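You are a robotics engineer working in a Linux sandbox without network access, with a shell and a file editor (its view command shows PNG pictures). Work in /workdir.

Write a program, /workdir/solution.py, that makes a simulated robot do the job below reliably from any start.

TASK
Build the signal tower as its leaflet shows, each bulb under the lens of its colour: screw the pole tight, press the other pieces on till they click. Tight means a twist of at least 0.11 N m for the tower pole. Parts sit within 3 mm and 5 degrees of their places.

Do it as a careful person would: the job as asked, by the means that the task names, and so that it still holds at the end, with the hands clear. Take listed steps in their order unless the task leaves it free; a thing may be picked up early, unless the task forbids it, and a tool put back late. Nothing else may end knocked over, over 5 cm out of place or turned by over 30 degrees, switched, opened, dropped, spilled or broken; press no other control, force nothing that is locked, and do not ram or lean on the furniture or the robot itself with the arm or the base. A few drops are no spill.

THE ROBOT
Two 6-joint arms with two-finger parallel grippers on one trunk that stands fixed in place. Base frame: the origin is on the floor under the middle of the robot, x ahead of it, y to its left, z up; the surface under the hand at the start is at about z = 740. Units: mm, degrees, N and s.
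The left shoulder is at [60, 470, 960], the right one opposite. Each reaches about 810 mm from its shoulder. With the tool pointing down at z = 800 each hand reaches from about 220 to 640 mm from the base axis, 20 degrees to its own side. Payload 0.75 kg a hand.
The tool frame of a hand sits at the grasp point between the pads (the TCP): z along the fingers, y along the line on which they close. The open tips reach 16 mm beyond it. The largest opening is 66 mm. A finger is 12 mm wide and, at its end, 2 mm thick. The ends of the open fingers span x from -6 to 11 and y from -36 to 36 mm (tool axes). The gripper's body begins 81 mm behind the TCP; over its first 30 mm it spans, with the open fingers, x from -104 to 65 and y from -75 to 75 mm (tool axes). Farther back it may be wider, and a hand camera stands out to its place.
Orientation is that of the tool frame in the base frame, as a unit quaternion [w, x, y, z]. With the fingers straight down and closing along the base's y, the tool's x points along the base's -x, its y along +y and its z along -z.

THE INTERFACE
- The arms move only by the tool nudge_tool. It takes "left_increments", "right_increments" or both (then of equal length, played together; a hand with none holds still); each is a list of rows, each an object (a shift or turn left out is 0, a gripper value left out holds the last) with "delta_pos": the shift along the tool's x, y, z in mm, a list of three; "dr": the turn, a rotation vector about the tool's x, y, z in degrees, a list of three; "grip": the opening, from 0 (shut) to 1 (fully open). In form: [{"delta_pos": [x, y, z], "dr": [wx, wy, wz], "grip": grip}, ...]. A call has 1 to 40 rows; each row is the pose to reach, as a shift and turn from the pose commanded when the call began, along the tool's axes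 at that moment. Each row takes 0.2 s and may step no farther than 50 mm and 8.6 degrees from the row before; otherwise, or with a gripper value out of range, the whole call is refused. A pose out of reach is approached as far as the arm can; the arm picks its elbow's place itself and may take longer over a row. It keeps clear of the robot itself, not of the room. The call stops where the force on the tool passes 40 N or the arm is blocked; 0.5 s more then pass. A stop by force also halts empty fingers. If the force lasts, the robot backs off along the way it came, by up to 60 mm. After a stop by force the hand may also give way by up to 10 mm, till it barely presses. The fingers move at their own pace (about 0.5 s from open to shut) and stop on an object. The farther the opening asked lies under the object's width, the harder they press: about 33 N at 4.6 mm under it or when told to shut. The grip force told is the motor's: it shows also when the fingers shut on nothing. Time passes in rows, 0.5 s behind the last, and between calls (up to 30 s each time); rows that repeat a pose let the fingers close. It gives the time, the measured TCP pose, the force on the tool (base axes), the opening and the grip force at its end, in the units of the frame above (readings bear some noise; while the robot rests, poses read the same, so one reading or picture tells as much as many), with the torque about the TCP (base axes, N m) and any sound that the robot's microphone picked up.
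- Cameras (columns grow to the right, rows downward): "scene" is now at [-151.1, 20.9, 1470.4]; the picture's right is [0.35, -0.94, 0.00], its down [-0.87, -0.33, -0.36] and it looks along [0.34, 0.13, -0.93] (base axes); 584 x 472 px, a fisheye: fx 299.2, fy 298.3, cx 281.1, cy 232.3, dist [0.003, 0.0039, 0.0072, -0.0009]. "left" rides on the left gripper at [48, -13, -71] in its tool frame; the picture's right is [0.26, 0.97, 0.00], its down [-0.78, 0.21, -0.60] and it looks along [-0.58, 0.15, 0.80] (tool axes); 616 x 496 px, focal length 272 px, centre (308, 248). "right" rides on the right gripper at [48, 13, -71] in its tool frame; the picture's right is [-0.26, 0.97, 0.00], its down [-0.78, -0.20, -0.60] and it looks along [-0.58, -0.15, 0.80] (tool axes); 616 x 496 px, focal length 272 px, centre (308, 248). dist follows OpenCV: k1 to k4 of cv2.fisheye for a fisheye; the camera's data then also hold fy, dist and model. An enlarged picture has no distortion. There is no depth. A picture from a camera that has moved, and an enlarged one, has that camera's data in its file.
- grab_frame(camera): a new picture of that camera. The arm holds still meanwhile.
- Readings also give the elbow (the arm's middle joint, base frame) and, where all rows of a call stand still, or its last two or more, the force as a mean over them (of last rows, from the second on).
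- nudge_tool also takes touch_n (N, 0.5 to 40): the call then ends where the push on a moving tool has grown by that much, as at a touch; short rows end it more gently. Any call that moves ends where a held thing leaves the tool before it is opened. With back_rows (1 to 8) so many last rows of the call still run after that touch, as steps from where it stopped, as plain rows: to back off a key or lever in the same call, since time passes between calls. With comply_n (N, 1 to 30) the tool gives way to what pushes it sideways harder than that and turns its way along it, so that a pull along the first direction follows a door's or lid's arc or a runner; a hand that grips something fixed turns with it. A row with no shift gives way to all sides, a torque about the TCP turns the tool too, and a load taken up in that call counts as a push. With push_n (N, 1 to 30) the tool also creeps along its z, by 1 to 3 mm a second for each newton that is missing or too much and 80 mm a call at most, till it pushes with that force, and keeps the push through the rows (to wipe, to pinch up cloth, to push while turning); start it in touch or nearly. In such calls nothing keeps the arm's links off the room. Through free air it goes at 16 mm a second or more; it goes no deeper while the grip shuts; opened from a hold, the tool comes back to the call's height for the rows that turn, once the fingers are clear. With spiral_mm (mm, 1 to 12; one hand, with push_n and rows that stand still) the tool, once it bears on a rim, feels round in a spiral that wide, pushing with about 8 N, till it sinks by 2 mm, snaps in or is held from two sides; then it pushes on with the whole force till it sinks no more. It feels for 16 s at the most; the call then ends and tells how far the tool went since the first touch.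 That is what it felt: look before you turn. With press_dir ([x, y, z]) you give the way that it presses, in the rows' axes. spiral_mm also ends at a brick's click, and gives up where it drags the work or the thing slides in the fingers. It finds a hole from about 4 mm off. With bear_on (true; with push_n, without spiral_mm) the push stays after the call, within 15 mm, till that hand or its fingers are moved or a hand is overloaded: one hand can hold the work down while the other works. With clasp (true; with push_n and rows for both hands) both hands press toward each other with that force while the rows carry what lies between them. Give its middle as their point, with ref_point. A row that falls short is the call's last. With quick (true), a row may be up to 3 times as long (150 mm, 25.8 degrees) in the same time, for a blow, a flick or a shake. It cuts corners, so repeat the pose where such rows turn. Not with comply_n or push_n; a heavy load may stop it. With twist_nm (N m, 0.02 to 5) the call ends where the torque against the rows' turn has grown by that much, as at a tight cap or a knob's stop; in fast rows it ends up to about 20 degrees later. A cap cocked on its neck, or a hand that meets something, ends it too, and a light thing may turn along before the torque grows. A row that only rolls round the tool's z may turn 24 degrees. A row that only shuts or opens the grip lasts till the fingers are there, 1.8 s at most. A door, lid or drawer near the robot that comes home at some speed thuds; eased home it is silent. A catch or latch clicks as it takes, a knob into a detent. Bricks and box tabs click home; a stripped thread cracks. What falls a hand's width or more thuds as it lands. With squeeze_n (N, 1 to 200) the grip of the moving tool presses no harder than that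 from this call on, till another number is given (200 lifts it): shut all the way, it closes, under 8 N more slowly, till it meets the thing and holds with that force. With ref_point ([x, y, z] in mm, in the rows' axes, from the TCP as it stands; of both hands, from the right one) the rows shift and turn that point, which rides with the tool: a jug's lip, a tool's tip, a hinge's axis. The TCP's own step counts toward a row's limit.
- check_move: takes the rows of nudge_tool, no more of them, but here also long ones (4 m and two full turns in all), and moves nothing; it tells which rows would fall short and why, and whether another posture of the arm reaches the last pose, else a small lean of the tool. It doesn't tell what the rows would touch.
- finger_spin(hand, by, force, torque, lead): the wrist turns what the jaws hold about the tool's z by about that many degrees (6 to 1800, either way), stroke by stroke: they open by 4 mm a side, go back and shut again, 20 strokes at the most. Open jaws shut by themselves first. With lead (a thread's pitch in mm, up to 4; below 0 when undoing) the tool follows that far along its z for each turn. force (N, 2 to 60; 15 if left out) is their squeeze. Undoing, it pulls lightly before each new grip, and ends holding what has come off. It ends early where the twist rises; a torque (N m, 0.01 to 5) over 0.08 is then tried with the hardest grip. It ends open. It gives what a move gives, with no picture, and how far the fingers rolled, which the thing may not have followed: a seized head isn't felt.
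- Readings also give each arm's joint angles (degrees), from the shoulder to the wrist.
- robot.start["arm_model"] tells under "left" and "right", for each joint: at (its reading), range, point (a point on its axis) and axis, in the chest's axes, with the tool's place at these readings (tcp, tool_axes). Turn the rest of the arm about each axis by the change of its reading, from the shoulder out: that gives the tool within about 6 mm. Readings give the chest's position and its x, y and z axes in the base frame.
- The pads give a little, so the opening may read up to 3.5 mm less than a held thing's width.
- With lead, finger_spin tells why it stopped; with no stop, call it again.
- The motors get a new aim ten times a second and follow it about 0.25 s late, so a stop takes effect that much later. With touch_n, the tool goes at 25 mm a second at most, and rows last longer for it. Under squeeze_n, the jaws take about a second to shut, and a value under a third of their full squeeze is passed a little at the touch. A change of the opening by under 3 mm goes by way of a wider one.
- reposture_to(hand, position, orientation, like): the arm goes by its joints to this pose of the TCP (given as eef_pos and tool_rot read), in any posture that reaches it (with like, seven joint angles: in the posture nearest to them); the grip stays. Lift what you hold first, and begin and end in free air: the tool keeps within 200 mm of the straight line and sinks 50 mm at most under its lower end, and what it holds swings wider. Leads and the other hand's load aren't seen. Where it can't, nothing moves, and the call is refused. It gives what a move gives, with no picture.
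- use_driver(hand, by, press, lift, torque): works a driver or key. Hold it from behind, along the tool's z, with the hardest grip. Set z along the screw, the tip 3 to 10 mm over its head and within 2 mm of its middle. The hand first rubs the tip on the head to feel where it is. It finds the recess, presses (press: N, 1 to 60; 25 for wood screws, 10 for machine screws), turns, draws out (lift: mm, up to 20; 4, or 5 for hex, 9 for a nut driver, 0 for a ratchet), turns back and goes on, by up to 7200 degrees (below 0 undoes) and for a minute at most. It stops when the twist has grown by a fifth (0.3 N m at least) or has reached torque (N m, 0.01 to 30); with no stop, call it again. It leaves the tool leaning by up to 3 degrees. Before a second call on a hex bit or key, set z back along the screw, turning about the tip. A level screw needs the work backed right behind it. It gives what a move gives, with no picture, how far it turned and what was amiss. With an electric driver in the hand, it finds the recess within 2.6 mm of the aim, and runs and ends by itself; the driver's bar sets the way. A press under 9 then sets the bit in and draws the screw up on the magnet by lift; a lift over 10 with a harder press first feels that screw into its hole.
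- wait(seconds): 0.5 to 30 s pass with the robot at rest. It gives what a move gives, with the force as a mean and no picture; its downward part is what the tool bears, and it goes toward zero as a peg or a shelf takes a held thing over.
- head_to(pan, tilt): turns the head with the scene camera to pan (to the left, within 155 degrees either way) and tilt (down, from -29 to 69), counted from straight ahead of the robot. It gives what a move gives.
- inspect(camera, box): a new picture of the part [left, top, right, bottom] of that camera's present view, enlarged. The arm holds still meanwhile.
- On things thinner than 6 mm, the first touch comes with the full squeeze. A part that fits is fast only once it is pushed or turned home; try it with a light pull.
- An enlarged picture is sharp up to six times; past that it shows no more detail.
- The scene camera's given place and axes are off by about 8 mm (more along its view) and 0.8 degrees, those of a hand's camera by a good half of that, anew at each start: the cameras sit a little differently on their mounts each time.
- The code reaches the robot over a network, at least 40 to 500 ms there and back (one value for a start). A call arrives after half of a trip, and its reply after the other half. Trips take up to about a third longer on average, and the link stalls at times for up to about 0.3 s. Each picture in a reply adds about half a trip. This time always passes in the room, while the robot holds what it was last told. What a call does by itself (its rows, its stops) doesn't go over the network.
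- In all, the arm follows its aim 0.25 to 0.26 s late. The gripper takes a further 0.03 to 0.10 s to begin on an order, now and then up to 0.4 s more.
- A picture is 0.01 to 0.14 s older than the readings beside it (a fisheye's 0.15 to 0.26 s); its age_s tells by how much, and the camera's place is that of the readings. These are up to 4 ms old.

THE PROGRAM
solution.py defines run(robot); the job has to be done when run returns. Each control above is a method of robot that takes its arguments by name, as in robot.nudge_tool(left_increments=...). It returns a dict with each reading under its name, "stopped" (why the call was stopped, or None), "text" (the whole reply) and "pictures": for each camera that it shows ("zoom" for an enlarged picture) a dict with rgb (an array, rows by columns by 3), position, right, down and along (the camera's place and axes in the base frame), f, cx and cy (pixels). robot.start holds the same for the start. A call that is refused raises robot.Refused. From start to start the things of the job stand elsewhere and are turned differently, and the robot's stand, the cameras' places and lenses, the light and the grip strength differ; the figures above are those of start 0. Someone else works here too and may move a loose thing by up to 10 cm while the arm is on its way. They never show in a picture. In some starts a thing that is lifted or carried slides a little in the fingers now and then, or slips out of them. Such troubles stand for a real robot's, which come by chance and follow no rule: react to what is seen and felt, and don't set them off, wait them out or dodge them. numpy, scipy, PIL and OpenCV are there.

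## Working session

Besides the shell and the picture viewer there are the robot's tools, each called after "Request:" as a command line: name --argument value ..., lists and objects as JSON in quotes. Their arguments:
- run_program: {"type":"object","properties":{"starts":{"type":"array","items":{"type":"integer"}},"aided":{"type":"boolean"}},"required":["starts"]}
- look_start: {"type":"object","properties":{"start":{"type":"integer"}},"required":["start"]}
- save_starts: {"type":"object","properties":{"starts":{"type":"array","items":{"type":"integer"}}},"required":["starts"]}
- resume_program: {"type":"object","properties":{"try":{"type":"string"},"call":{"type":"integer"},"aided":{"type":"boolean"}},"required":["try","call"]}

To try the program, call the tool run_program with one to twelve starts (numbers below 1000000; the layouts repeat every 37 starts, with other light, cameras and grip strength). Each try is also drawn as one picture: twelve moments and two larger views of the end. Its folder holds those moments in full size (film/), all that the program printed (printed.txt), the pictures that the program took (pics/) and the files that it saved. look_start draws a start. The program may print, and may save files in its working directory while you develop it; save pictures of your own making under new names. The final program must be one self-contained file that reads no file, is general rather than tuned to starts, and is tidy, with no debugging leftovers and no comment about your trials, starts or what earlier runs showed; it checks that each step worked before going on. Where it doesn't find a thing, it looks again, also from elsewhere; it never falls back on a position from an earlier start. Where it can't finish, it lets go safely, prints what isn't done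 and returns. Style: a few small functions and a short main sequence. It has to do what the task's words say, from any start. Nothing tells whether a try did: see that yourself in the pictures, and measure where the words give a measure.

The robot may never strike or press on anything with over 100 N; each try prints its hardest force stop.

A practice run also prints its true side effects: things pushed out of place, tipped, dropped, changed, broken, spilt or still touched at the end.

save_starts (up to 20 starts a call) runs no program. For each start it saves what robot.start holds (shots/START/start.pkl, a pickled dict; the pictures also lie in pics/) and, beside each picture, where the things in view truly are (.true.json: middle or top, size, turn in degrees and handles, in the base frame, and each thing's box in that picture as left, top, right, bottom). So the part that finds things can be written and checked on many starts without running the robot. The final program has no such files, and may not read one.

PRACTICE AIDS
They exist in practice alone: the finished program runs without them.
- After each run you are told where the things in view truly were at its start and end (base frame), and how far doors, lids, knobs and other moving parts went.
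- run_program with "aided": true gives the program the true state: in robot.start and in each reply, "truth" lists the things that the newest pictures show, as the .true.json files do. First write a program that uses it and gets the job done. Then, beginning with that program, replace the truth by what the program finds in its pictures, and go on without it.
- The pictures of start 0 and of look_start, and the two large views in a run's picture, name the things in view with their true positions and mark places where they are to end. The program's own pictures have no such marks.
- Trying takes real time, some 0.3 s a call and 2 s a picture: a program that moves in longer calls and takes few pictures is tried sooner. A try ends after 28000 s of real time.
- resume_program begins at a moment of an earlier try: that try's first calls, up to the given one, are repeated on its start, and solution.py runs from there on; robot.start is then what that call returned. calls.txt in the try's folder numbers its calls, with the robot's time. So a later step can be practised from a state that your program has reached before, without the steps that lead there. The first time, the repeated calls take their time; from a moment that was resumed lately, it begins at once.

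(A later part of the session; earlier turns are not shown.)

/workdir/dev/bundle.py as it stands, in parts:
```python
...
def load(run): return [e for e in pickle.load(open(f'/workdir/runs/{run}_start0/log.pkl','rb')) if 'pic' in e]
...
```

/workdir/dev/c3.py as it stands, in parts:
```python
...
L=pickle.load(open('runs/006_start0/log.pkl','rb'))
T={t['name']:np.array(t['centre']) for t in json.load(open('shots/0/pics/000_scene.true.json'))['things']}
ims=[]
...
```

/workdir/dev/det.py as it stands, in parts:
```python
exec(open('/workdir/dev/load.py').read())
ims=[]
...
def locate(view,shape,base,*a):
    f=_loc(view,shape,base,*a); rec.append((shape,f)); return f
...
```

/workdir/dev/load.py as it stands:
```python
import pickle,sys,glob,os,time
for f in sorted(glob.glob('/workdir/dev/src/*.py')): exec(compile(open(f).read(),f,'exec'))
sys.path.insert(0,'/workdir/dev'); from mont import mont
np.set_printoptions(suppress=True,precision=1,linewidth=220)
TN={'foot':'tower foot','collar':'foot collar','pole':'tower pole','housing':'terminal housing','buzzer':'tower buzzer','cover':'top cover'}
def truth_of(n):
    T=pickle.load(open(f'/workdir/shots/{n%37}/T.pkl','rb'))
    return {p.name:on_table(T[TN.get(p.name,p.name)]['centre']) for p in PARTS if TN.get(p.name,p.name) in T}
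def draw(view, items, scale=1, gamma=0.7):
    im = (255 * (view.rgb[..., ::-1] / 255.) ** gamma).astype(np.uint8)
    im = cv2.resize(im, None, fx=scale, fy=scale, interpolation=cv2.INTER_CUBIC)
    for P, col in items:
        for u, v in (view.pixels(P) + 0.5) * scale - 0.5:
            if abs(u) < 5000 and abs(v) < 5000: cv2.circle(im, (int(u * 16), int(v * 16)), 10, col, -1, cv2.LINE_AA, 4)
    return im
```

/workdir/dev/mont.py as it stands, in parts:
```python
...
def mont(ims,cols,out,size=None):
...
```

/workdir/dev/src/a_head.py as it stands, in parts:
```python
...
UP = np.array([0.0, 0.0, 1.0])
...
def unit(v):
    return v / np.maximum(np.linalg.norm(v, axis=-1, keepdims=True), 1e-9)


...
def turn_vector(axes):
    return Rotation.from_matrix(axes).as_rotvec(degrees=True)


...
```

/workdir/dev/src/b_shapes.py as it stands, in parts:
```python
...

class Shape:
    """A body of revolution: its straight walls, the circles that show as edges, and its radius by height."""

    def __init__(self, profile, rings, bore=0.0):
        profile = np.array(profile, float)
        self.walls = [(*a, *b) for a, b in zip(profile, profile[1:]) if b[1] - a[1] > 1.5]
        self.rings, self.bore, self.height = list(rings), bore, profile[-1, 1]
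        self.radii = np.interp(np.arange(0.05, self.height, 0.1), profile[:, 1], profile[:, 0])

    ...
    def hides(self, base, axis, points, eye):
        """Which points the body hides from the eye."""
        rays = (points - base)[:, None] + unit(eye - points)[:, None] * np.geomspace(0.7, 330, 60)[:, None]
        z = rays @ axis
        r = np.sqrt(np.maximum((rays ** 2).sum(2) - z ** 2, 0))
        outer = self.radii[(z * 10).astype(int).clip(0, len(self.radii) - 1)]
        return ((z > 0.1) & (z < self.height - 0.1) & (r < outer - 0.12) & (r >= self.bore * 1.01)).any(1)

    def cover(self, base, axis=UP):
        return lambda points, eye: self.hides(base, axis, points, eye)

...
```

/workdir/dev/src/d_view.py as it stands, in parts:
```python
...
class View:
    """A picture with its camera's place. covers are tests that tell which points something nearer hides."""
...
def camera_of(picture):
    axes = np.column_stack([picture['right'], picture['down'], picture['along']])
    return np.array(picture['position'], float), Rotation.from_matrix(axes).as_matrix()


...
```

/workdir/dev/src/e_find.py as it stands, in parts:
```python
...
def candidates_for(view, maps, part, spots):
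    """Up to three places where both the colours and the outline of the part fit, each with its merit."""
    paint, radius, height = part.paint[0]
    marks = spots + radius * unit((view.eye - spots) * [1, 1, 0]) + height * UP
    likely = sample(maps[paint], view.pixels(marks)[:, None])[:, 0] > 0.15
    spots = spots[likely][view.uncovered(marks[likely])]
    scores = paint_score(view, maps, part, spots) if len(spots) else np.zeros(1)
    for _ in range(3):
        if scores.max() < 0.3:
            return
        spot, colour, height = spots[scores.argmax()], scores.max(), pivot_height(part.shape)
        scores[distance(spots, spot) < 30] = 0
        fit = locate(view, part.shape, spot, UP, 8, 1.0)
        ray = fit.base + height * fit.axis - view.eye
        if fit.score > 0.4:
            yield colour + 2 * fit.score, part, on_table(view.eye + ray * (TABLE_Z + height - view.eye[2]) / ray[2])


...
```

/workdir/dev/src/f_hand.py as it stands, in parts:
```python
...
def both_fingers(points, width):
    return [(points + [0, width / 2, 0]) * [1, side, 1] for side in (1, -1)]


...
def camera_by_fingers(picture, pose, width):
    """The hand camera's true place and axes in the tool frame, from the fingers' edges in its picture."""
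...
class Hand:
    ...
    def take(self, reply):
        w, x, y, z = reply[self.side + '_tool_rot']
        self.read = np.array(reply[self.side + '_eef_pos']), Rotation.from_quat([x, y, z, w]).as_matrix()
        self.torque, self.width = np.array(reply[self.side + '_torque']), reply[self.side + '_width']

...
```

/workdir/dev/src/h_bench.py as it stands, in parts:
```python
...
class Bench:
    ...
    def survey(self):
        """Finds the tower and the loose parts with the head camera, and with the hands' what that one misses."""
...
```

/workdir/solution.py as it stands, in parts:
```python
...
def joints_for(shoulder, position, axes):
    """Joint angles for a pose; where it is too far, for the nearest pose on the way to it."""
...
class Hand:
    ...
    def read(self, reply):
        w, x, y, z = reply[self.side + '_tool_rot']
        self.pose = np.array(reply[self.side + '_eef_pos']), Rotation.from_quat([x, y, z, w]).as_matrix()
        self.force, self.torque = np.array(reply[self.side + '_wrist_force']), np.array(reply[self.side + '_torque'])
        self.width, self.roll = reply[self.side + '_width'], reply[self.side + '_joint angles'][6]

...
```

View /workdir/pics/a.png

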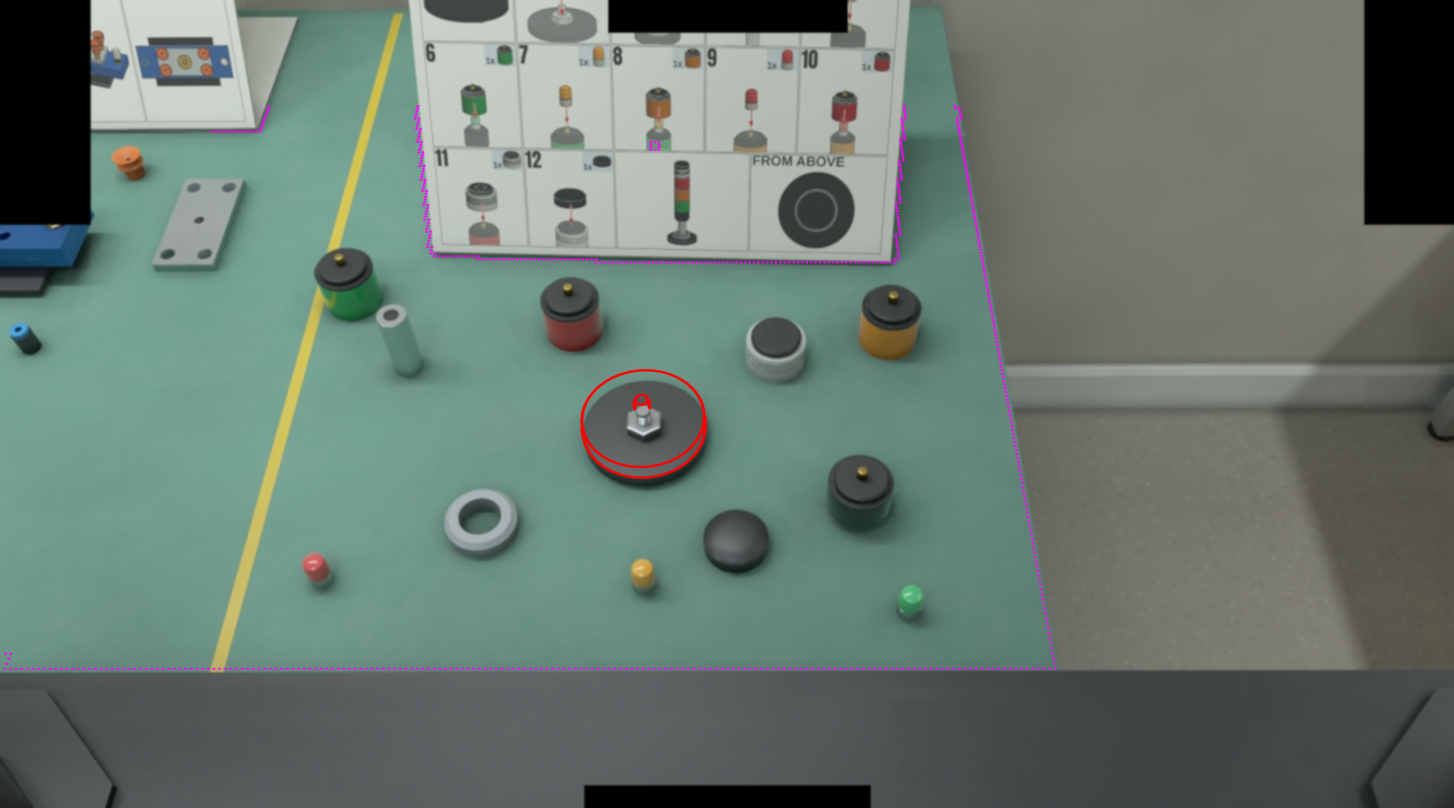

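```bash
cd /workdir; python - <<'E'
import re
p='dev/src/b_shapes.py'; s=open(p).read()
old=s[s.index('        rays = (points - base)'):s.index('    def cover(')]
new='''        start, way = np.float32(points - base), np.float32(unit(eye - points))
        z = (start @ np.float32(axis))[:, None] + (way @ np.float32(axis))[:, None] * RAY_STEPS
        square = (start ** 2).sum(1)[:, None] + (2 * (start * way).sum(1)[:, None] + RAY_STEPS) * RAY_STEPS - z ** 2
        outer = self.radii.take((z * 10).astype(int), mode='clip') - 0.12
        return ((z > 0.1) & (z < self.height - 0.1) & (square < outer ** 2) & (square > 1.02 * self.bore ** 2 - 1)).any(1)

'''
s=s.replace(old,new).replace('class Shape:','RAY_STEPS = np.geomspace(0.7, 330, 60, dtype=np.float32)\n\n\nclass Shape:')
open(p,'w').write(s)
p='dev/src/e_find.py'; s=open(p).read()
s=s.replace("fit = locate(view, part.shape, spot, UP, 8, 1.0)","fit = locate(view, part.shape, spot, UP, max(8, 0.4 * part.shape.radius), 1.0)")
open(p,'w').write(s)
E
python dev/det.py runs/019 | cut -c1-100
cat > dev/t1.py <<'E'
exec(open('/workdir/dev/load.py').read())
import json
ims=[]
for n in range(37):
    f=glob.glob(f'shots/{n}/pics/*scene.png')[0]; t=json.load(open(f[:-4]+'.true.json'))
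    t=t if isinstance(t,list) else t.get('things',t)
    b=[x for x in t if 'tower leaflet' in x['name']]
    if not b: print(n,'none'); continue
    l,tp,r,bt=[int(v) for v in b[0]['box']]
    im=cv2.imread(f)[max(tp,0):bt,max(l,0):r]; im=cv2.resize(im,(230,200),interpolation=cv2.INTER_CUBIC); cv2.putText(im,str(n),(2,16),0,0.6,(0,255,255),2); ims.append(im)
mont(ims,8,'pics/a.png')
E
python dev/t1.py
```

```text
0 8.6s [14.1  6.8] missing [] bad {} col 0.92 0.90 0.79 0.81 0.65 0.63 0.68 0.63 0.69 0.67 0.70 0.70
1 8.1s [-3.9 25.4] missing ['green bulb'] bad {} col 0.95 0.80 0.91 0.82 0.67 0.60 0.74 0.70 0.72 0.
10 8.4s [ 11.2 -16.4] missing [] bad {} col 0.78 0.82 0.88 0.69 0.62 0.70 0.74 0.78 0.66 0.74 0.73 0
11 7.3s [-9.7 10.2] missing [] bad {} col 0.96 0.80 0.80 0.76 0.64 0.71 0.69 0.76 0.67 0.79 0.73 0.8
2 7.5s [ 2.8 -8.2] missing [] bad {} col 0.84 0.79 0.79 0.74 0.63 0.70 0.67 0.76 0.66 0.79 0.78 0.84
3 7.7s [ -5.4 -10.8] missing [] bad {} col 0.93 0.79 0.74 0.77 0.60 0.67 0.61 0.76 0.60 0.71 0.76 0.
4 8.2s [-4.  17.4] missing [] bad {} col 0.92 0.88 0.79 0.68 0.61 0.73 0.72 0.68 0.63 0.78 0.75 0.78
5 7.2s [6.4 0.6] missing [] bad {} col 0.92 0.77 0.87 0.79 0.67 0.59 0.70 0.73 0.70 0.75 0.75 0.90 w
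6 6.6s [-0.7 -1.1] missing [] bad {} col 0.91 0.75 0.75 0.59 0.65 0.69 0.58 0.76 0.68 0.79 0.75 0.87
8 7.4s [ -7.5 -17.1] missing [] bad {'cover': array([-7.6, -4.9]), 'housing': array([-8.2, -3.4])} c
9 9.0s [-5.4 -8. ] missing [] bad {} col 0.95 0.75 0.79 0.73 0.64 0.54 0.66 0.75 0.68 0.74 0.73 0.90
1 none
6 none
8 none
9 none
10 none
11 none
13 none
15 none
16 none
18 none
20 none
21 none
24 none
25 none
26 none
27 none
28 none
31 none
32 none
34 none
36 none
```

View /workdir/pics/a.png

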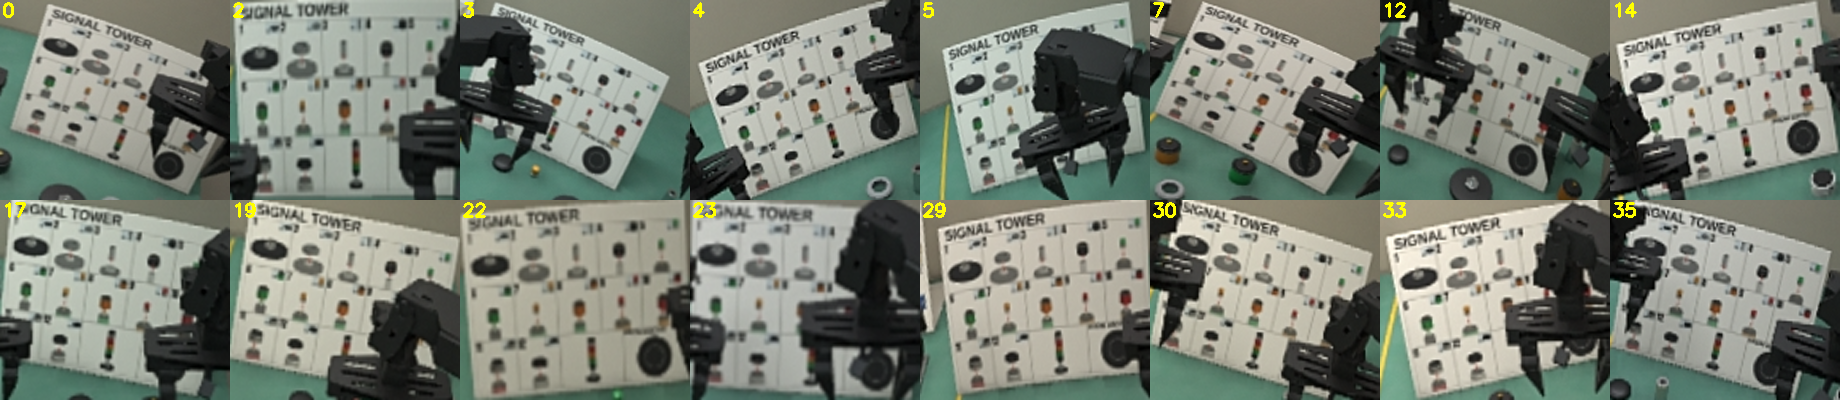

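```bash
cd /workdir; cat > dev/t1.py <<'E'
exec(open('/workdir/dev/load.py').read())
NOM={s:(np.array([48,-13*g,-71.]),Rotation.from_matrix(np.array([[.26*g,.97,0],[-.78,.21*g,-.6],[-.58,.15*g,.8]]).T).as_matrix()) for s,g in (('left',1),('right',-1))}
ims=[]
for f in sorted(glob.glob('runs/019*/survey.pkl')):
    n=int(f.split('start')[1].split('/')[0]); d=pickle.load(open(f,'rb'))
    for s in ('left','right'):
        out=[]
        for key,wk in (('start','w0'),('park','w')):
            pic=d[key][s]; eye,axes=camera_of(pic)
            R=axes@NOM[s][1].T; p=eye-R@NOM[s][0]
            t0=time.time(); m=camera_by_fingers(pic,(p,R),d[wk][s]); 
            out.append('%s %s'%(m[0],turn_vector(m[1]@NOM[s][1].T)))
            if key=='start' and len(ims)<6:
                V=View(pic,m); P=np.vstack([np.vstack(both_fingers(a+np.linspace(0,1,20)[:,None]*(b-a),d[wk][s])) for a,b in ((TIP_NEAR, BACK_NEAR), (TIP_NEAR, TIP_FAR), (TIP_FAR, BACK_FAR))])
                ims.append(draw(V,[(P,(0,0,255))]))
        print(n,s,*out,'%.2f'%(time.time()-t0))
mont(ims,3,'pics/a.png')
E
python dev/t1.py
```

```text
0 left [ 51.9 -12.6 -72.9] [-0.2 -0.  -0. ] [ 52.1 -12.9 -72.7] [-0.3 -0.1 -0.1] 0.18
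0 right [ 41.4  16.1 -72.3] [ 0.   0.1 -0.1] [ 41.4  16.1 -72.5] [ 0.   0.2 -0.1] 0.20
1 left [ 50.6 -14.  -67.6] [-0.2  0.2 -0.1] [ 50.7 -14.  -67.5] [-0.2  0.2 -0. ] 0.19
1 right [ 43.1  12.  -64.7] [ 0.4  0.5 -0.4] [ 43.3  12.  -65. ] [ 0.3  0.4 -0.3] 0.16
10 left [ 54.5 -13.4 -74.3] [-0.4  0.1  0.2] [ 54.6 -13.5 -74.2] [-0.4  0.1  0.1] 0.16
10 right [ 50.2  15.9 -64.8] [ 0.2  0.1 -0.1] [ 50.2  15.9 -65.3] [ 0.1  0.3 -0.1] 0.16
11 left [ 54.4 -15.9 -73.3] [-0.4  0.3  0.3] [ 54.4 -15.9 -73.2] [-0.4  0.2  0.3] 0.19
11 right [ 45.8  13.4 -70. ] [ 0.1 -0.1  0.1] [ 45.8  13.5 -69.9] [ 0.2 -0.1  0.1] 0.15
2 left [ 48.5 -12.8 -67.3] [-0.3  0.2 -0.1] [ 48.6 -12.7 -67.1] [-0.3  0.1 -0. ] 0.18
2 right [ 48.2  12.4 -72.3] [ 0.1  0.  -0.1] [ 48.2  12.4 -72.4] [ 0.1  0.  -0.1] 0.16
3 left [ 46.1 -11.4 -73.7] [-0.5  0.3  0.2] [ 46.2 -11.4 -73.6] [-0.6  0.3  0.2] 0.16
3 right [ 51.4  12.2 -75.4] [ 0.3  0.3 -0.7] [ 51.4  12.3 -75.4] [ 0.4  0.2 -0.7] 0.16
4 left [ 47.9 -15.3 -67.4] [-0.4  0.   0.3] [ 47.9 -15.4 -67.3] [-0.4 -0.   0.3] 0.16
4 right [ 53.6  12.5 -78.7] [ 0.3 -0.   0.2] [ 53.6  12.5 -78.6] [ 0.3 -0.1  0.2] 0.15
5 left [ 47.9 -16.  -67.6] [-0.2  0.1 -0.3] [ 48.  -16.1 -67.5] [-0.3  0.  -0.4] 0.15
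5 right [ 45.3  11.5 -65.2] [-0.   0.5 -0.3] [ 45.3  11.8 -65.3] [ 0.1  0.5 -0.2] 0.15
6 left [ 45.  -12.9 -72.1] [-0.  -0.   0.3] [ 44.9 -13.  -72.1] [-0.  -0.   0.3] 0.16
6 right [ 47.7  12.5 -73.4] [-0.2  0.1 -0.1] [ 47.7  12.7 -73.5] [-0.1  0.1 -0.1] 0.16
8 left [ 50.5  -9.8 -74.6] [ 0.5  0.1 -0.3] [ 50.5  -9.8 -74.5] [ 0.5  0.1 -0.3] 0.16
8 right [ 44.7   8.4 -67.6] [ 0.3  0.3 -0.2] [ 44.7   8.3 -67.5] [ 0.2  0.2 -0.2] 0.15
9 left [ 44.5 -15.5 -66.3] [ 0.4  0.2 -0.4] [ 44.5 -15.6 -66.2] [ 0.3  0.2 -0.4] 0.16
9 right [ 42.2  15.1 -64.7] [ 0.1  0.  -0.1] [ 42.2  15.2 -64.7] [ 0.2  0.  -0.1] 0.16
```

View /workdir/pics/a.png

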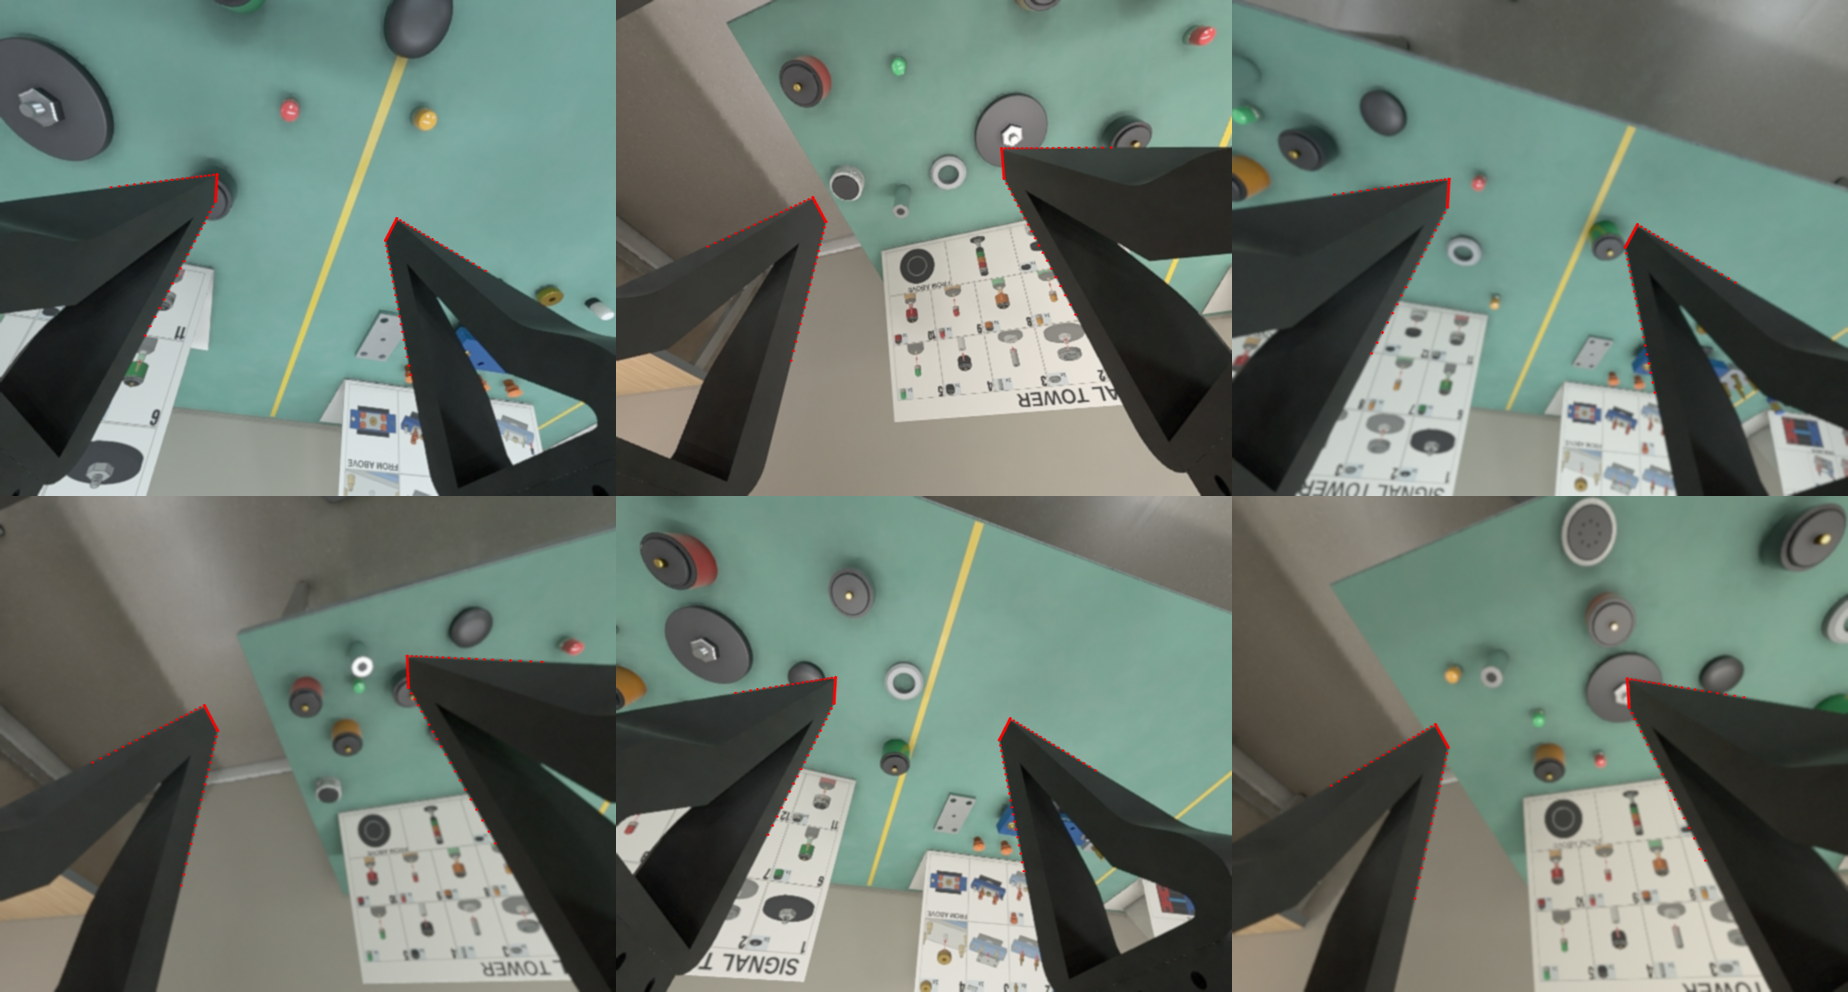

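```bash
cd /workdir; grep -l finger_spin dev/*.py runs/*/solution.py; ls -la runs/*/log.pkl; cat > dev/t1.py <<'E'
exec(open('/workdir/dev/load.py').read())
np.set_printoptions(suppress=True,precision=2,linewidth=220)
SH={'left':np.array([60,470,960.]),'right':np.array([60,-470,960.])}
for f in sorted(glob.glob('runs/01[3-8]*/log.pkl')):
    L=[e for e in pickle.load(open(f,'rb')) if e['tag']=='move']
    for h in ('left','right'):
        M=[e for e in L if e['h']==h]
        if len(M)<20: continue
        Q=np.array([joints_for(SH[h],e['p'],e['R']) for e in M]); C=np.array([joints_for(SH[h],e['cp'],e['cR']) for e in M])
        D=np.diff(Q,axis=0); O=(C-Q)[1:]; ok=np.array([not e['stopped'] for e in M[1:]])
        print(f,h,len(M))
        for j in range(6):
            out=[]
            for lo,hi in ((0.15,2),(2,200),(-2,-0.15),(-200,-2)):
                m=ok&(D[:,j]>lo)&(D[:,j]<hi)
                out.append('%3d %s'%(m.sum(),np.percentile(O[m,j],[20,50,80]) if m.any() else ''))
            print('  ',j,' | '.join('%-26s'%o for o in out))
E
python dev/t1.py
```

```text
dev/e6.py
runs/011_start0/solution.py
-rw-r--r-- 1 agent agent  6648086 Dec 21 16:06 runs/005_start0/log.pkl
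-rw-r--r-- 1 agent agent 36610504 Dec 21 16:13 runs/006_start0/log.pkl
-rw-r--r-- 1 agent agent  5504701 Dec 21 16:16 runs/007_start0/log.pkl
-rw-r--r-- 1 agent agent  5504701 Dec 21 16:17 runs/007_start13/log.pkl
-rw-r--r-- 1 agent agent  5504701 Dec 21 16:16 runs/007_start19/log.pkl
-rw-r--r-- 1 agent agent  5504701 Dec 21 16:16 runs/007_start2/log.pkl
-rw-r--r-- 1 agent agent  5504701 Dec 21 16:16 runs/007_start4/log.pkl
-rw-r--r-- 1 agent agent  5504701 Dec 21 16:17 runs/007_start8/log.pkl
-rw-r--r-- 1 agent agent 23901373 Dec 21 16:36 runs/010_start0/log.pkl
-rw-r--r-- 1 agent agent 22132571 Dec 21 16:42 runs/011_start0/log.pkl
-rw-r--r-- 1 agent agent  7420196 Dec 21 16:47 runs/012_start0/log.pkl
-rw-r--r-- 1 agent agent 11998631 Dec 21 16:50 runs/013_start0/log.pkl
-rw-r--r-- 1 agent agent 26819021 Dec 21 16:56 runs/014_start0/log.pkl
-rw-r--r-- 1 agent agent 10254883 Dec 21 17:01 runs/015_start0/log.pkl
-rw-r--r-- 1 agent agent 13856800 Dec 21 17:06 runs/016_start0/log.pkl
-rw-r--r-- 1 agent agent        5 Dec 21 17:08 runs/017_start0/log.pkl
-rw-r--r-- 1 agent agent 79380355 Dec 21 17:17 runs/018_start0/log.pkl
runs/013_start0/log.pkl right 31
   0   3 [-0.    0.09  0.17]    |   0                        |   2 [-0.14 -0.14 -0.14]    |   0                       
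   1   6 [0.68 0.75 1.03]       |   1 [0.64 0.64 0.64]       |   6 [-2.14 -2.05 -0.18]    |   0                       
   2   6 [0.2  0.46 0.79]       |   3 [0.95 1.38 1.39]       |   7 [-0.33 -0.07  0.24]    |   5 [-0.24 -0.22 -0.04]   
   3   6 [0.03 0.23 0.38]       |   0                        |   3 [-0.02  0.09  0.09]    |   0                       
   4   5 [-0.05  0.04  0.11]    |   7 [-0.06  0.01  0.29]    |   6 [-0.35  0.01  0.09]    |   4 [-0.91 -0.81 -0.71]   
   5   8 [-0.14 -0.06 -0.01]    |   0                        |   7 [-0.37 -0.35 -0.19]    |   0                       
runs/014_start0/log.pkl right 83
   0   5 [-0.03  0.03  0.17]    |   4 [0.17 0.21 0.26]       |  12 [-0.16 -0.08  0.05]    |   2 [-0.08 -0.07 -0.06]   
   1  18 [-0.32  0.27  0.52]    |  14 [-0.12  0.32  0.62]    |   8 [-2.15 -1.92 -0.3 ]    |   8 [-2.16 -2.   -1.85]   
   2  20 [0.32 0.62 0.95]       |  13 [0.4  0.63 1.  ]       |  15 [-0.06  0.34  0.65]    |  10 [-1.14 -0.34  0.  ]   
   3  17 [-0.27 -0.07  0.12]    |   2 [-0.12  0.03  0.19]    |  14 [-0.03  0.13  0.23]    |   2 [-0.51 -0.46 -0.41]   
   4  18 [-0.42 -0.15  0.1 ]    |  12 [-0.09  0.09  0.37]    |  22 [-0.87 -0.56 -0.15]    |  15 [-0.93 -0.43 -0.25]   
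   5  18 [-0.    0.15  0.39]    |   2 [0.48 0.55 0.63]       |  21 [-0.14 -0.04  0.16]    |   2 [-0.09 -0.01  0.07]   
runs/015_start0/log.pkl right 52
   0   3 [-0.07 -0.02 -0.02]    |   0                        |   2 [0.18 0.19 0.19]       |   0                       
   1  11 [0.55 0.69 1.18]       |   0                        |   5 [0.93 1.01 2.25]       |   0                       
   2  14 [0.32 0.64 1.14]       |   0                        |  18 [-0.04  0.92  1.28]    |   0                       
   3   7 [-0.12  0.03  0.08]    |   0                        |   9 [0.05 0.1  0.22]       |   0                       
   4  16 [-0.47 -0.3  -0.03]    |   0                        |  14 [-0.3  -0.18  0.06]    |   0                       
   5   2 [-0.18 -0.09  0.  ]    |   4 [1.4  1.93 2.05]       |  18 [0.18 0.5  0.78]       |   0                       
runs/016_start0/log.pkl left 29
   0   1 [-0.07 -0.07 -0.07]    |   3 [-0.34 -0.22 -0.1 ]    |   2 [-0.09  0.    0.1 ]    |   2 [-0.16 -0.14 -0.12]   
   1  12 [-0.19 -0.05  0.4 ]    |   3 [-0.27 -0.2  -0.04]    |   2 [-2.55 -2.47 -2.38]    |   5 [-2.29 -0.91 -0.25]   
   2   7 [0.9  0.98 1.32]       |   5 [0.35 1.13 1.19]       |   6 [0.   0.07 0.4 ]       |   5 [-0.82 -0.07  0.46]   
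   3   5 [0.09 0.25 0.45]       |   0                        |   7 [0.24 0.35 0.6 ]       |   1 [0.41 0.41 0.41]      
   4   6 [-0.39  0.29  0.84]    |   6 [-0.04 -0.02  0.36]    |   6 [-0.6  -0.31  0.34]    |   7 [-0.72 -0.63 -0.09]   
   5   7 [-0.31 -0.2   0.01]    |   1 [-0.48 -0.48 -0.48]    |   4 [-0.06  0.18  0.3 ]    |   0                       
runs/018_start0/log.pkl left 86
   0   2 [0.06 0.15 0.23]       |  10 [0.12 0.22 0.48]       |  12 [-0.12  0.15  0.24]    |  10 [0.11 0.18 0.3 ]      
   1  18 [0.57 1.02 1.17]       |  19 [1.14 1.23 1.34]       |   8 [-0.6   0.29  0.63]    |  17 [-1.   -0.28  0.07]   
   2  22 [-1.01 -0.62 -0.17]    |  19 [-0.62 -0.26 -0.05]    |   4 [-1.61 -1.31 -1.01]    |  21 [-2.19 -1.59 -1.45]   
   3  26 [-0.96 -0.74 -0.57]    |   4 [-1.27 -1.22 -1.15]    |  15 [-0.74 -0.57 -0.43]    |   5 [-0.18 -0.02  0.02]   
   4  12 [0.23 0.41 1.19]       |  23 [0.34 0.52 0.71]       |  16 [0.   0.34 0.64]       |  30 [-0.33 -0.15  0.2 ]   
   5  16 [0.19 0.39 0.89]       |   5 [0.07 0.14 0.27]       |  28 [0.34 0.6  1.02]       |   4 [1.06 1.27 1.41]      
runs/018_start0/log.pkl right 103
   0   8 [-0.08  0.04  0.12]    |  11 [0.03 0.08 0.24]       |  19 [-0.28 -0.17 -0.04]    |  13 [-0.28 -0.06  0.02]   
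   1  30 [-0.65 -0.23 -0.08]    |  25 [-0.29 -0.14  0.19]    |   5 [-3.02 -2.3  -1.48]    |  21 [-2.22 -1.94 -1.3 ]   
   2  20 [0.01 0.23 0.56]       |  26 [-0.05  0.23  0.36]    |  17 [-0.79 -0.45 -0.3 ]    |  24 [-1.33 -1.11 -0.7 ]   
   3  30 [-0.22  0.05  0.32]    |   8 [0.09 0.35 0.58]       |  27 [-0.18 -0.03  0.11]    |   9 [-0.1  -0.07  0.11]   
   4  10 [-0.18  0.04  0.28]    |  32 [0.14 0.43 0.62]       |  14 [-0.57 -0.37 -0.06]    |  35 [-0.87 -0.51  0.03]   
   5  26 [-0.13  0.04  0.2 ]    |  10 [-0.34 -0.01  0.11]    |  26 [-0.34 -0.03  0.2 ]    |   9 [-0.72 -0.44 -0.23]   
```

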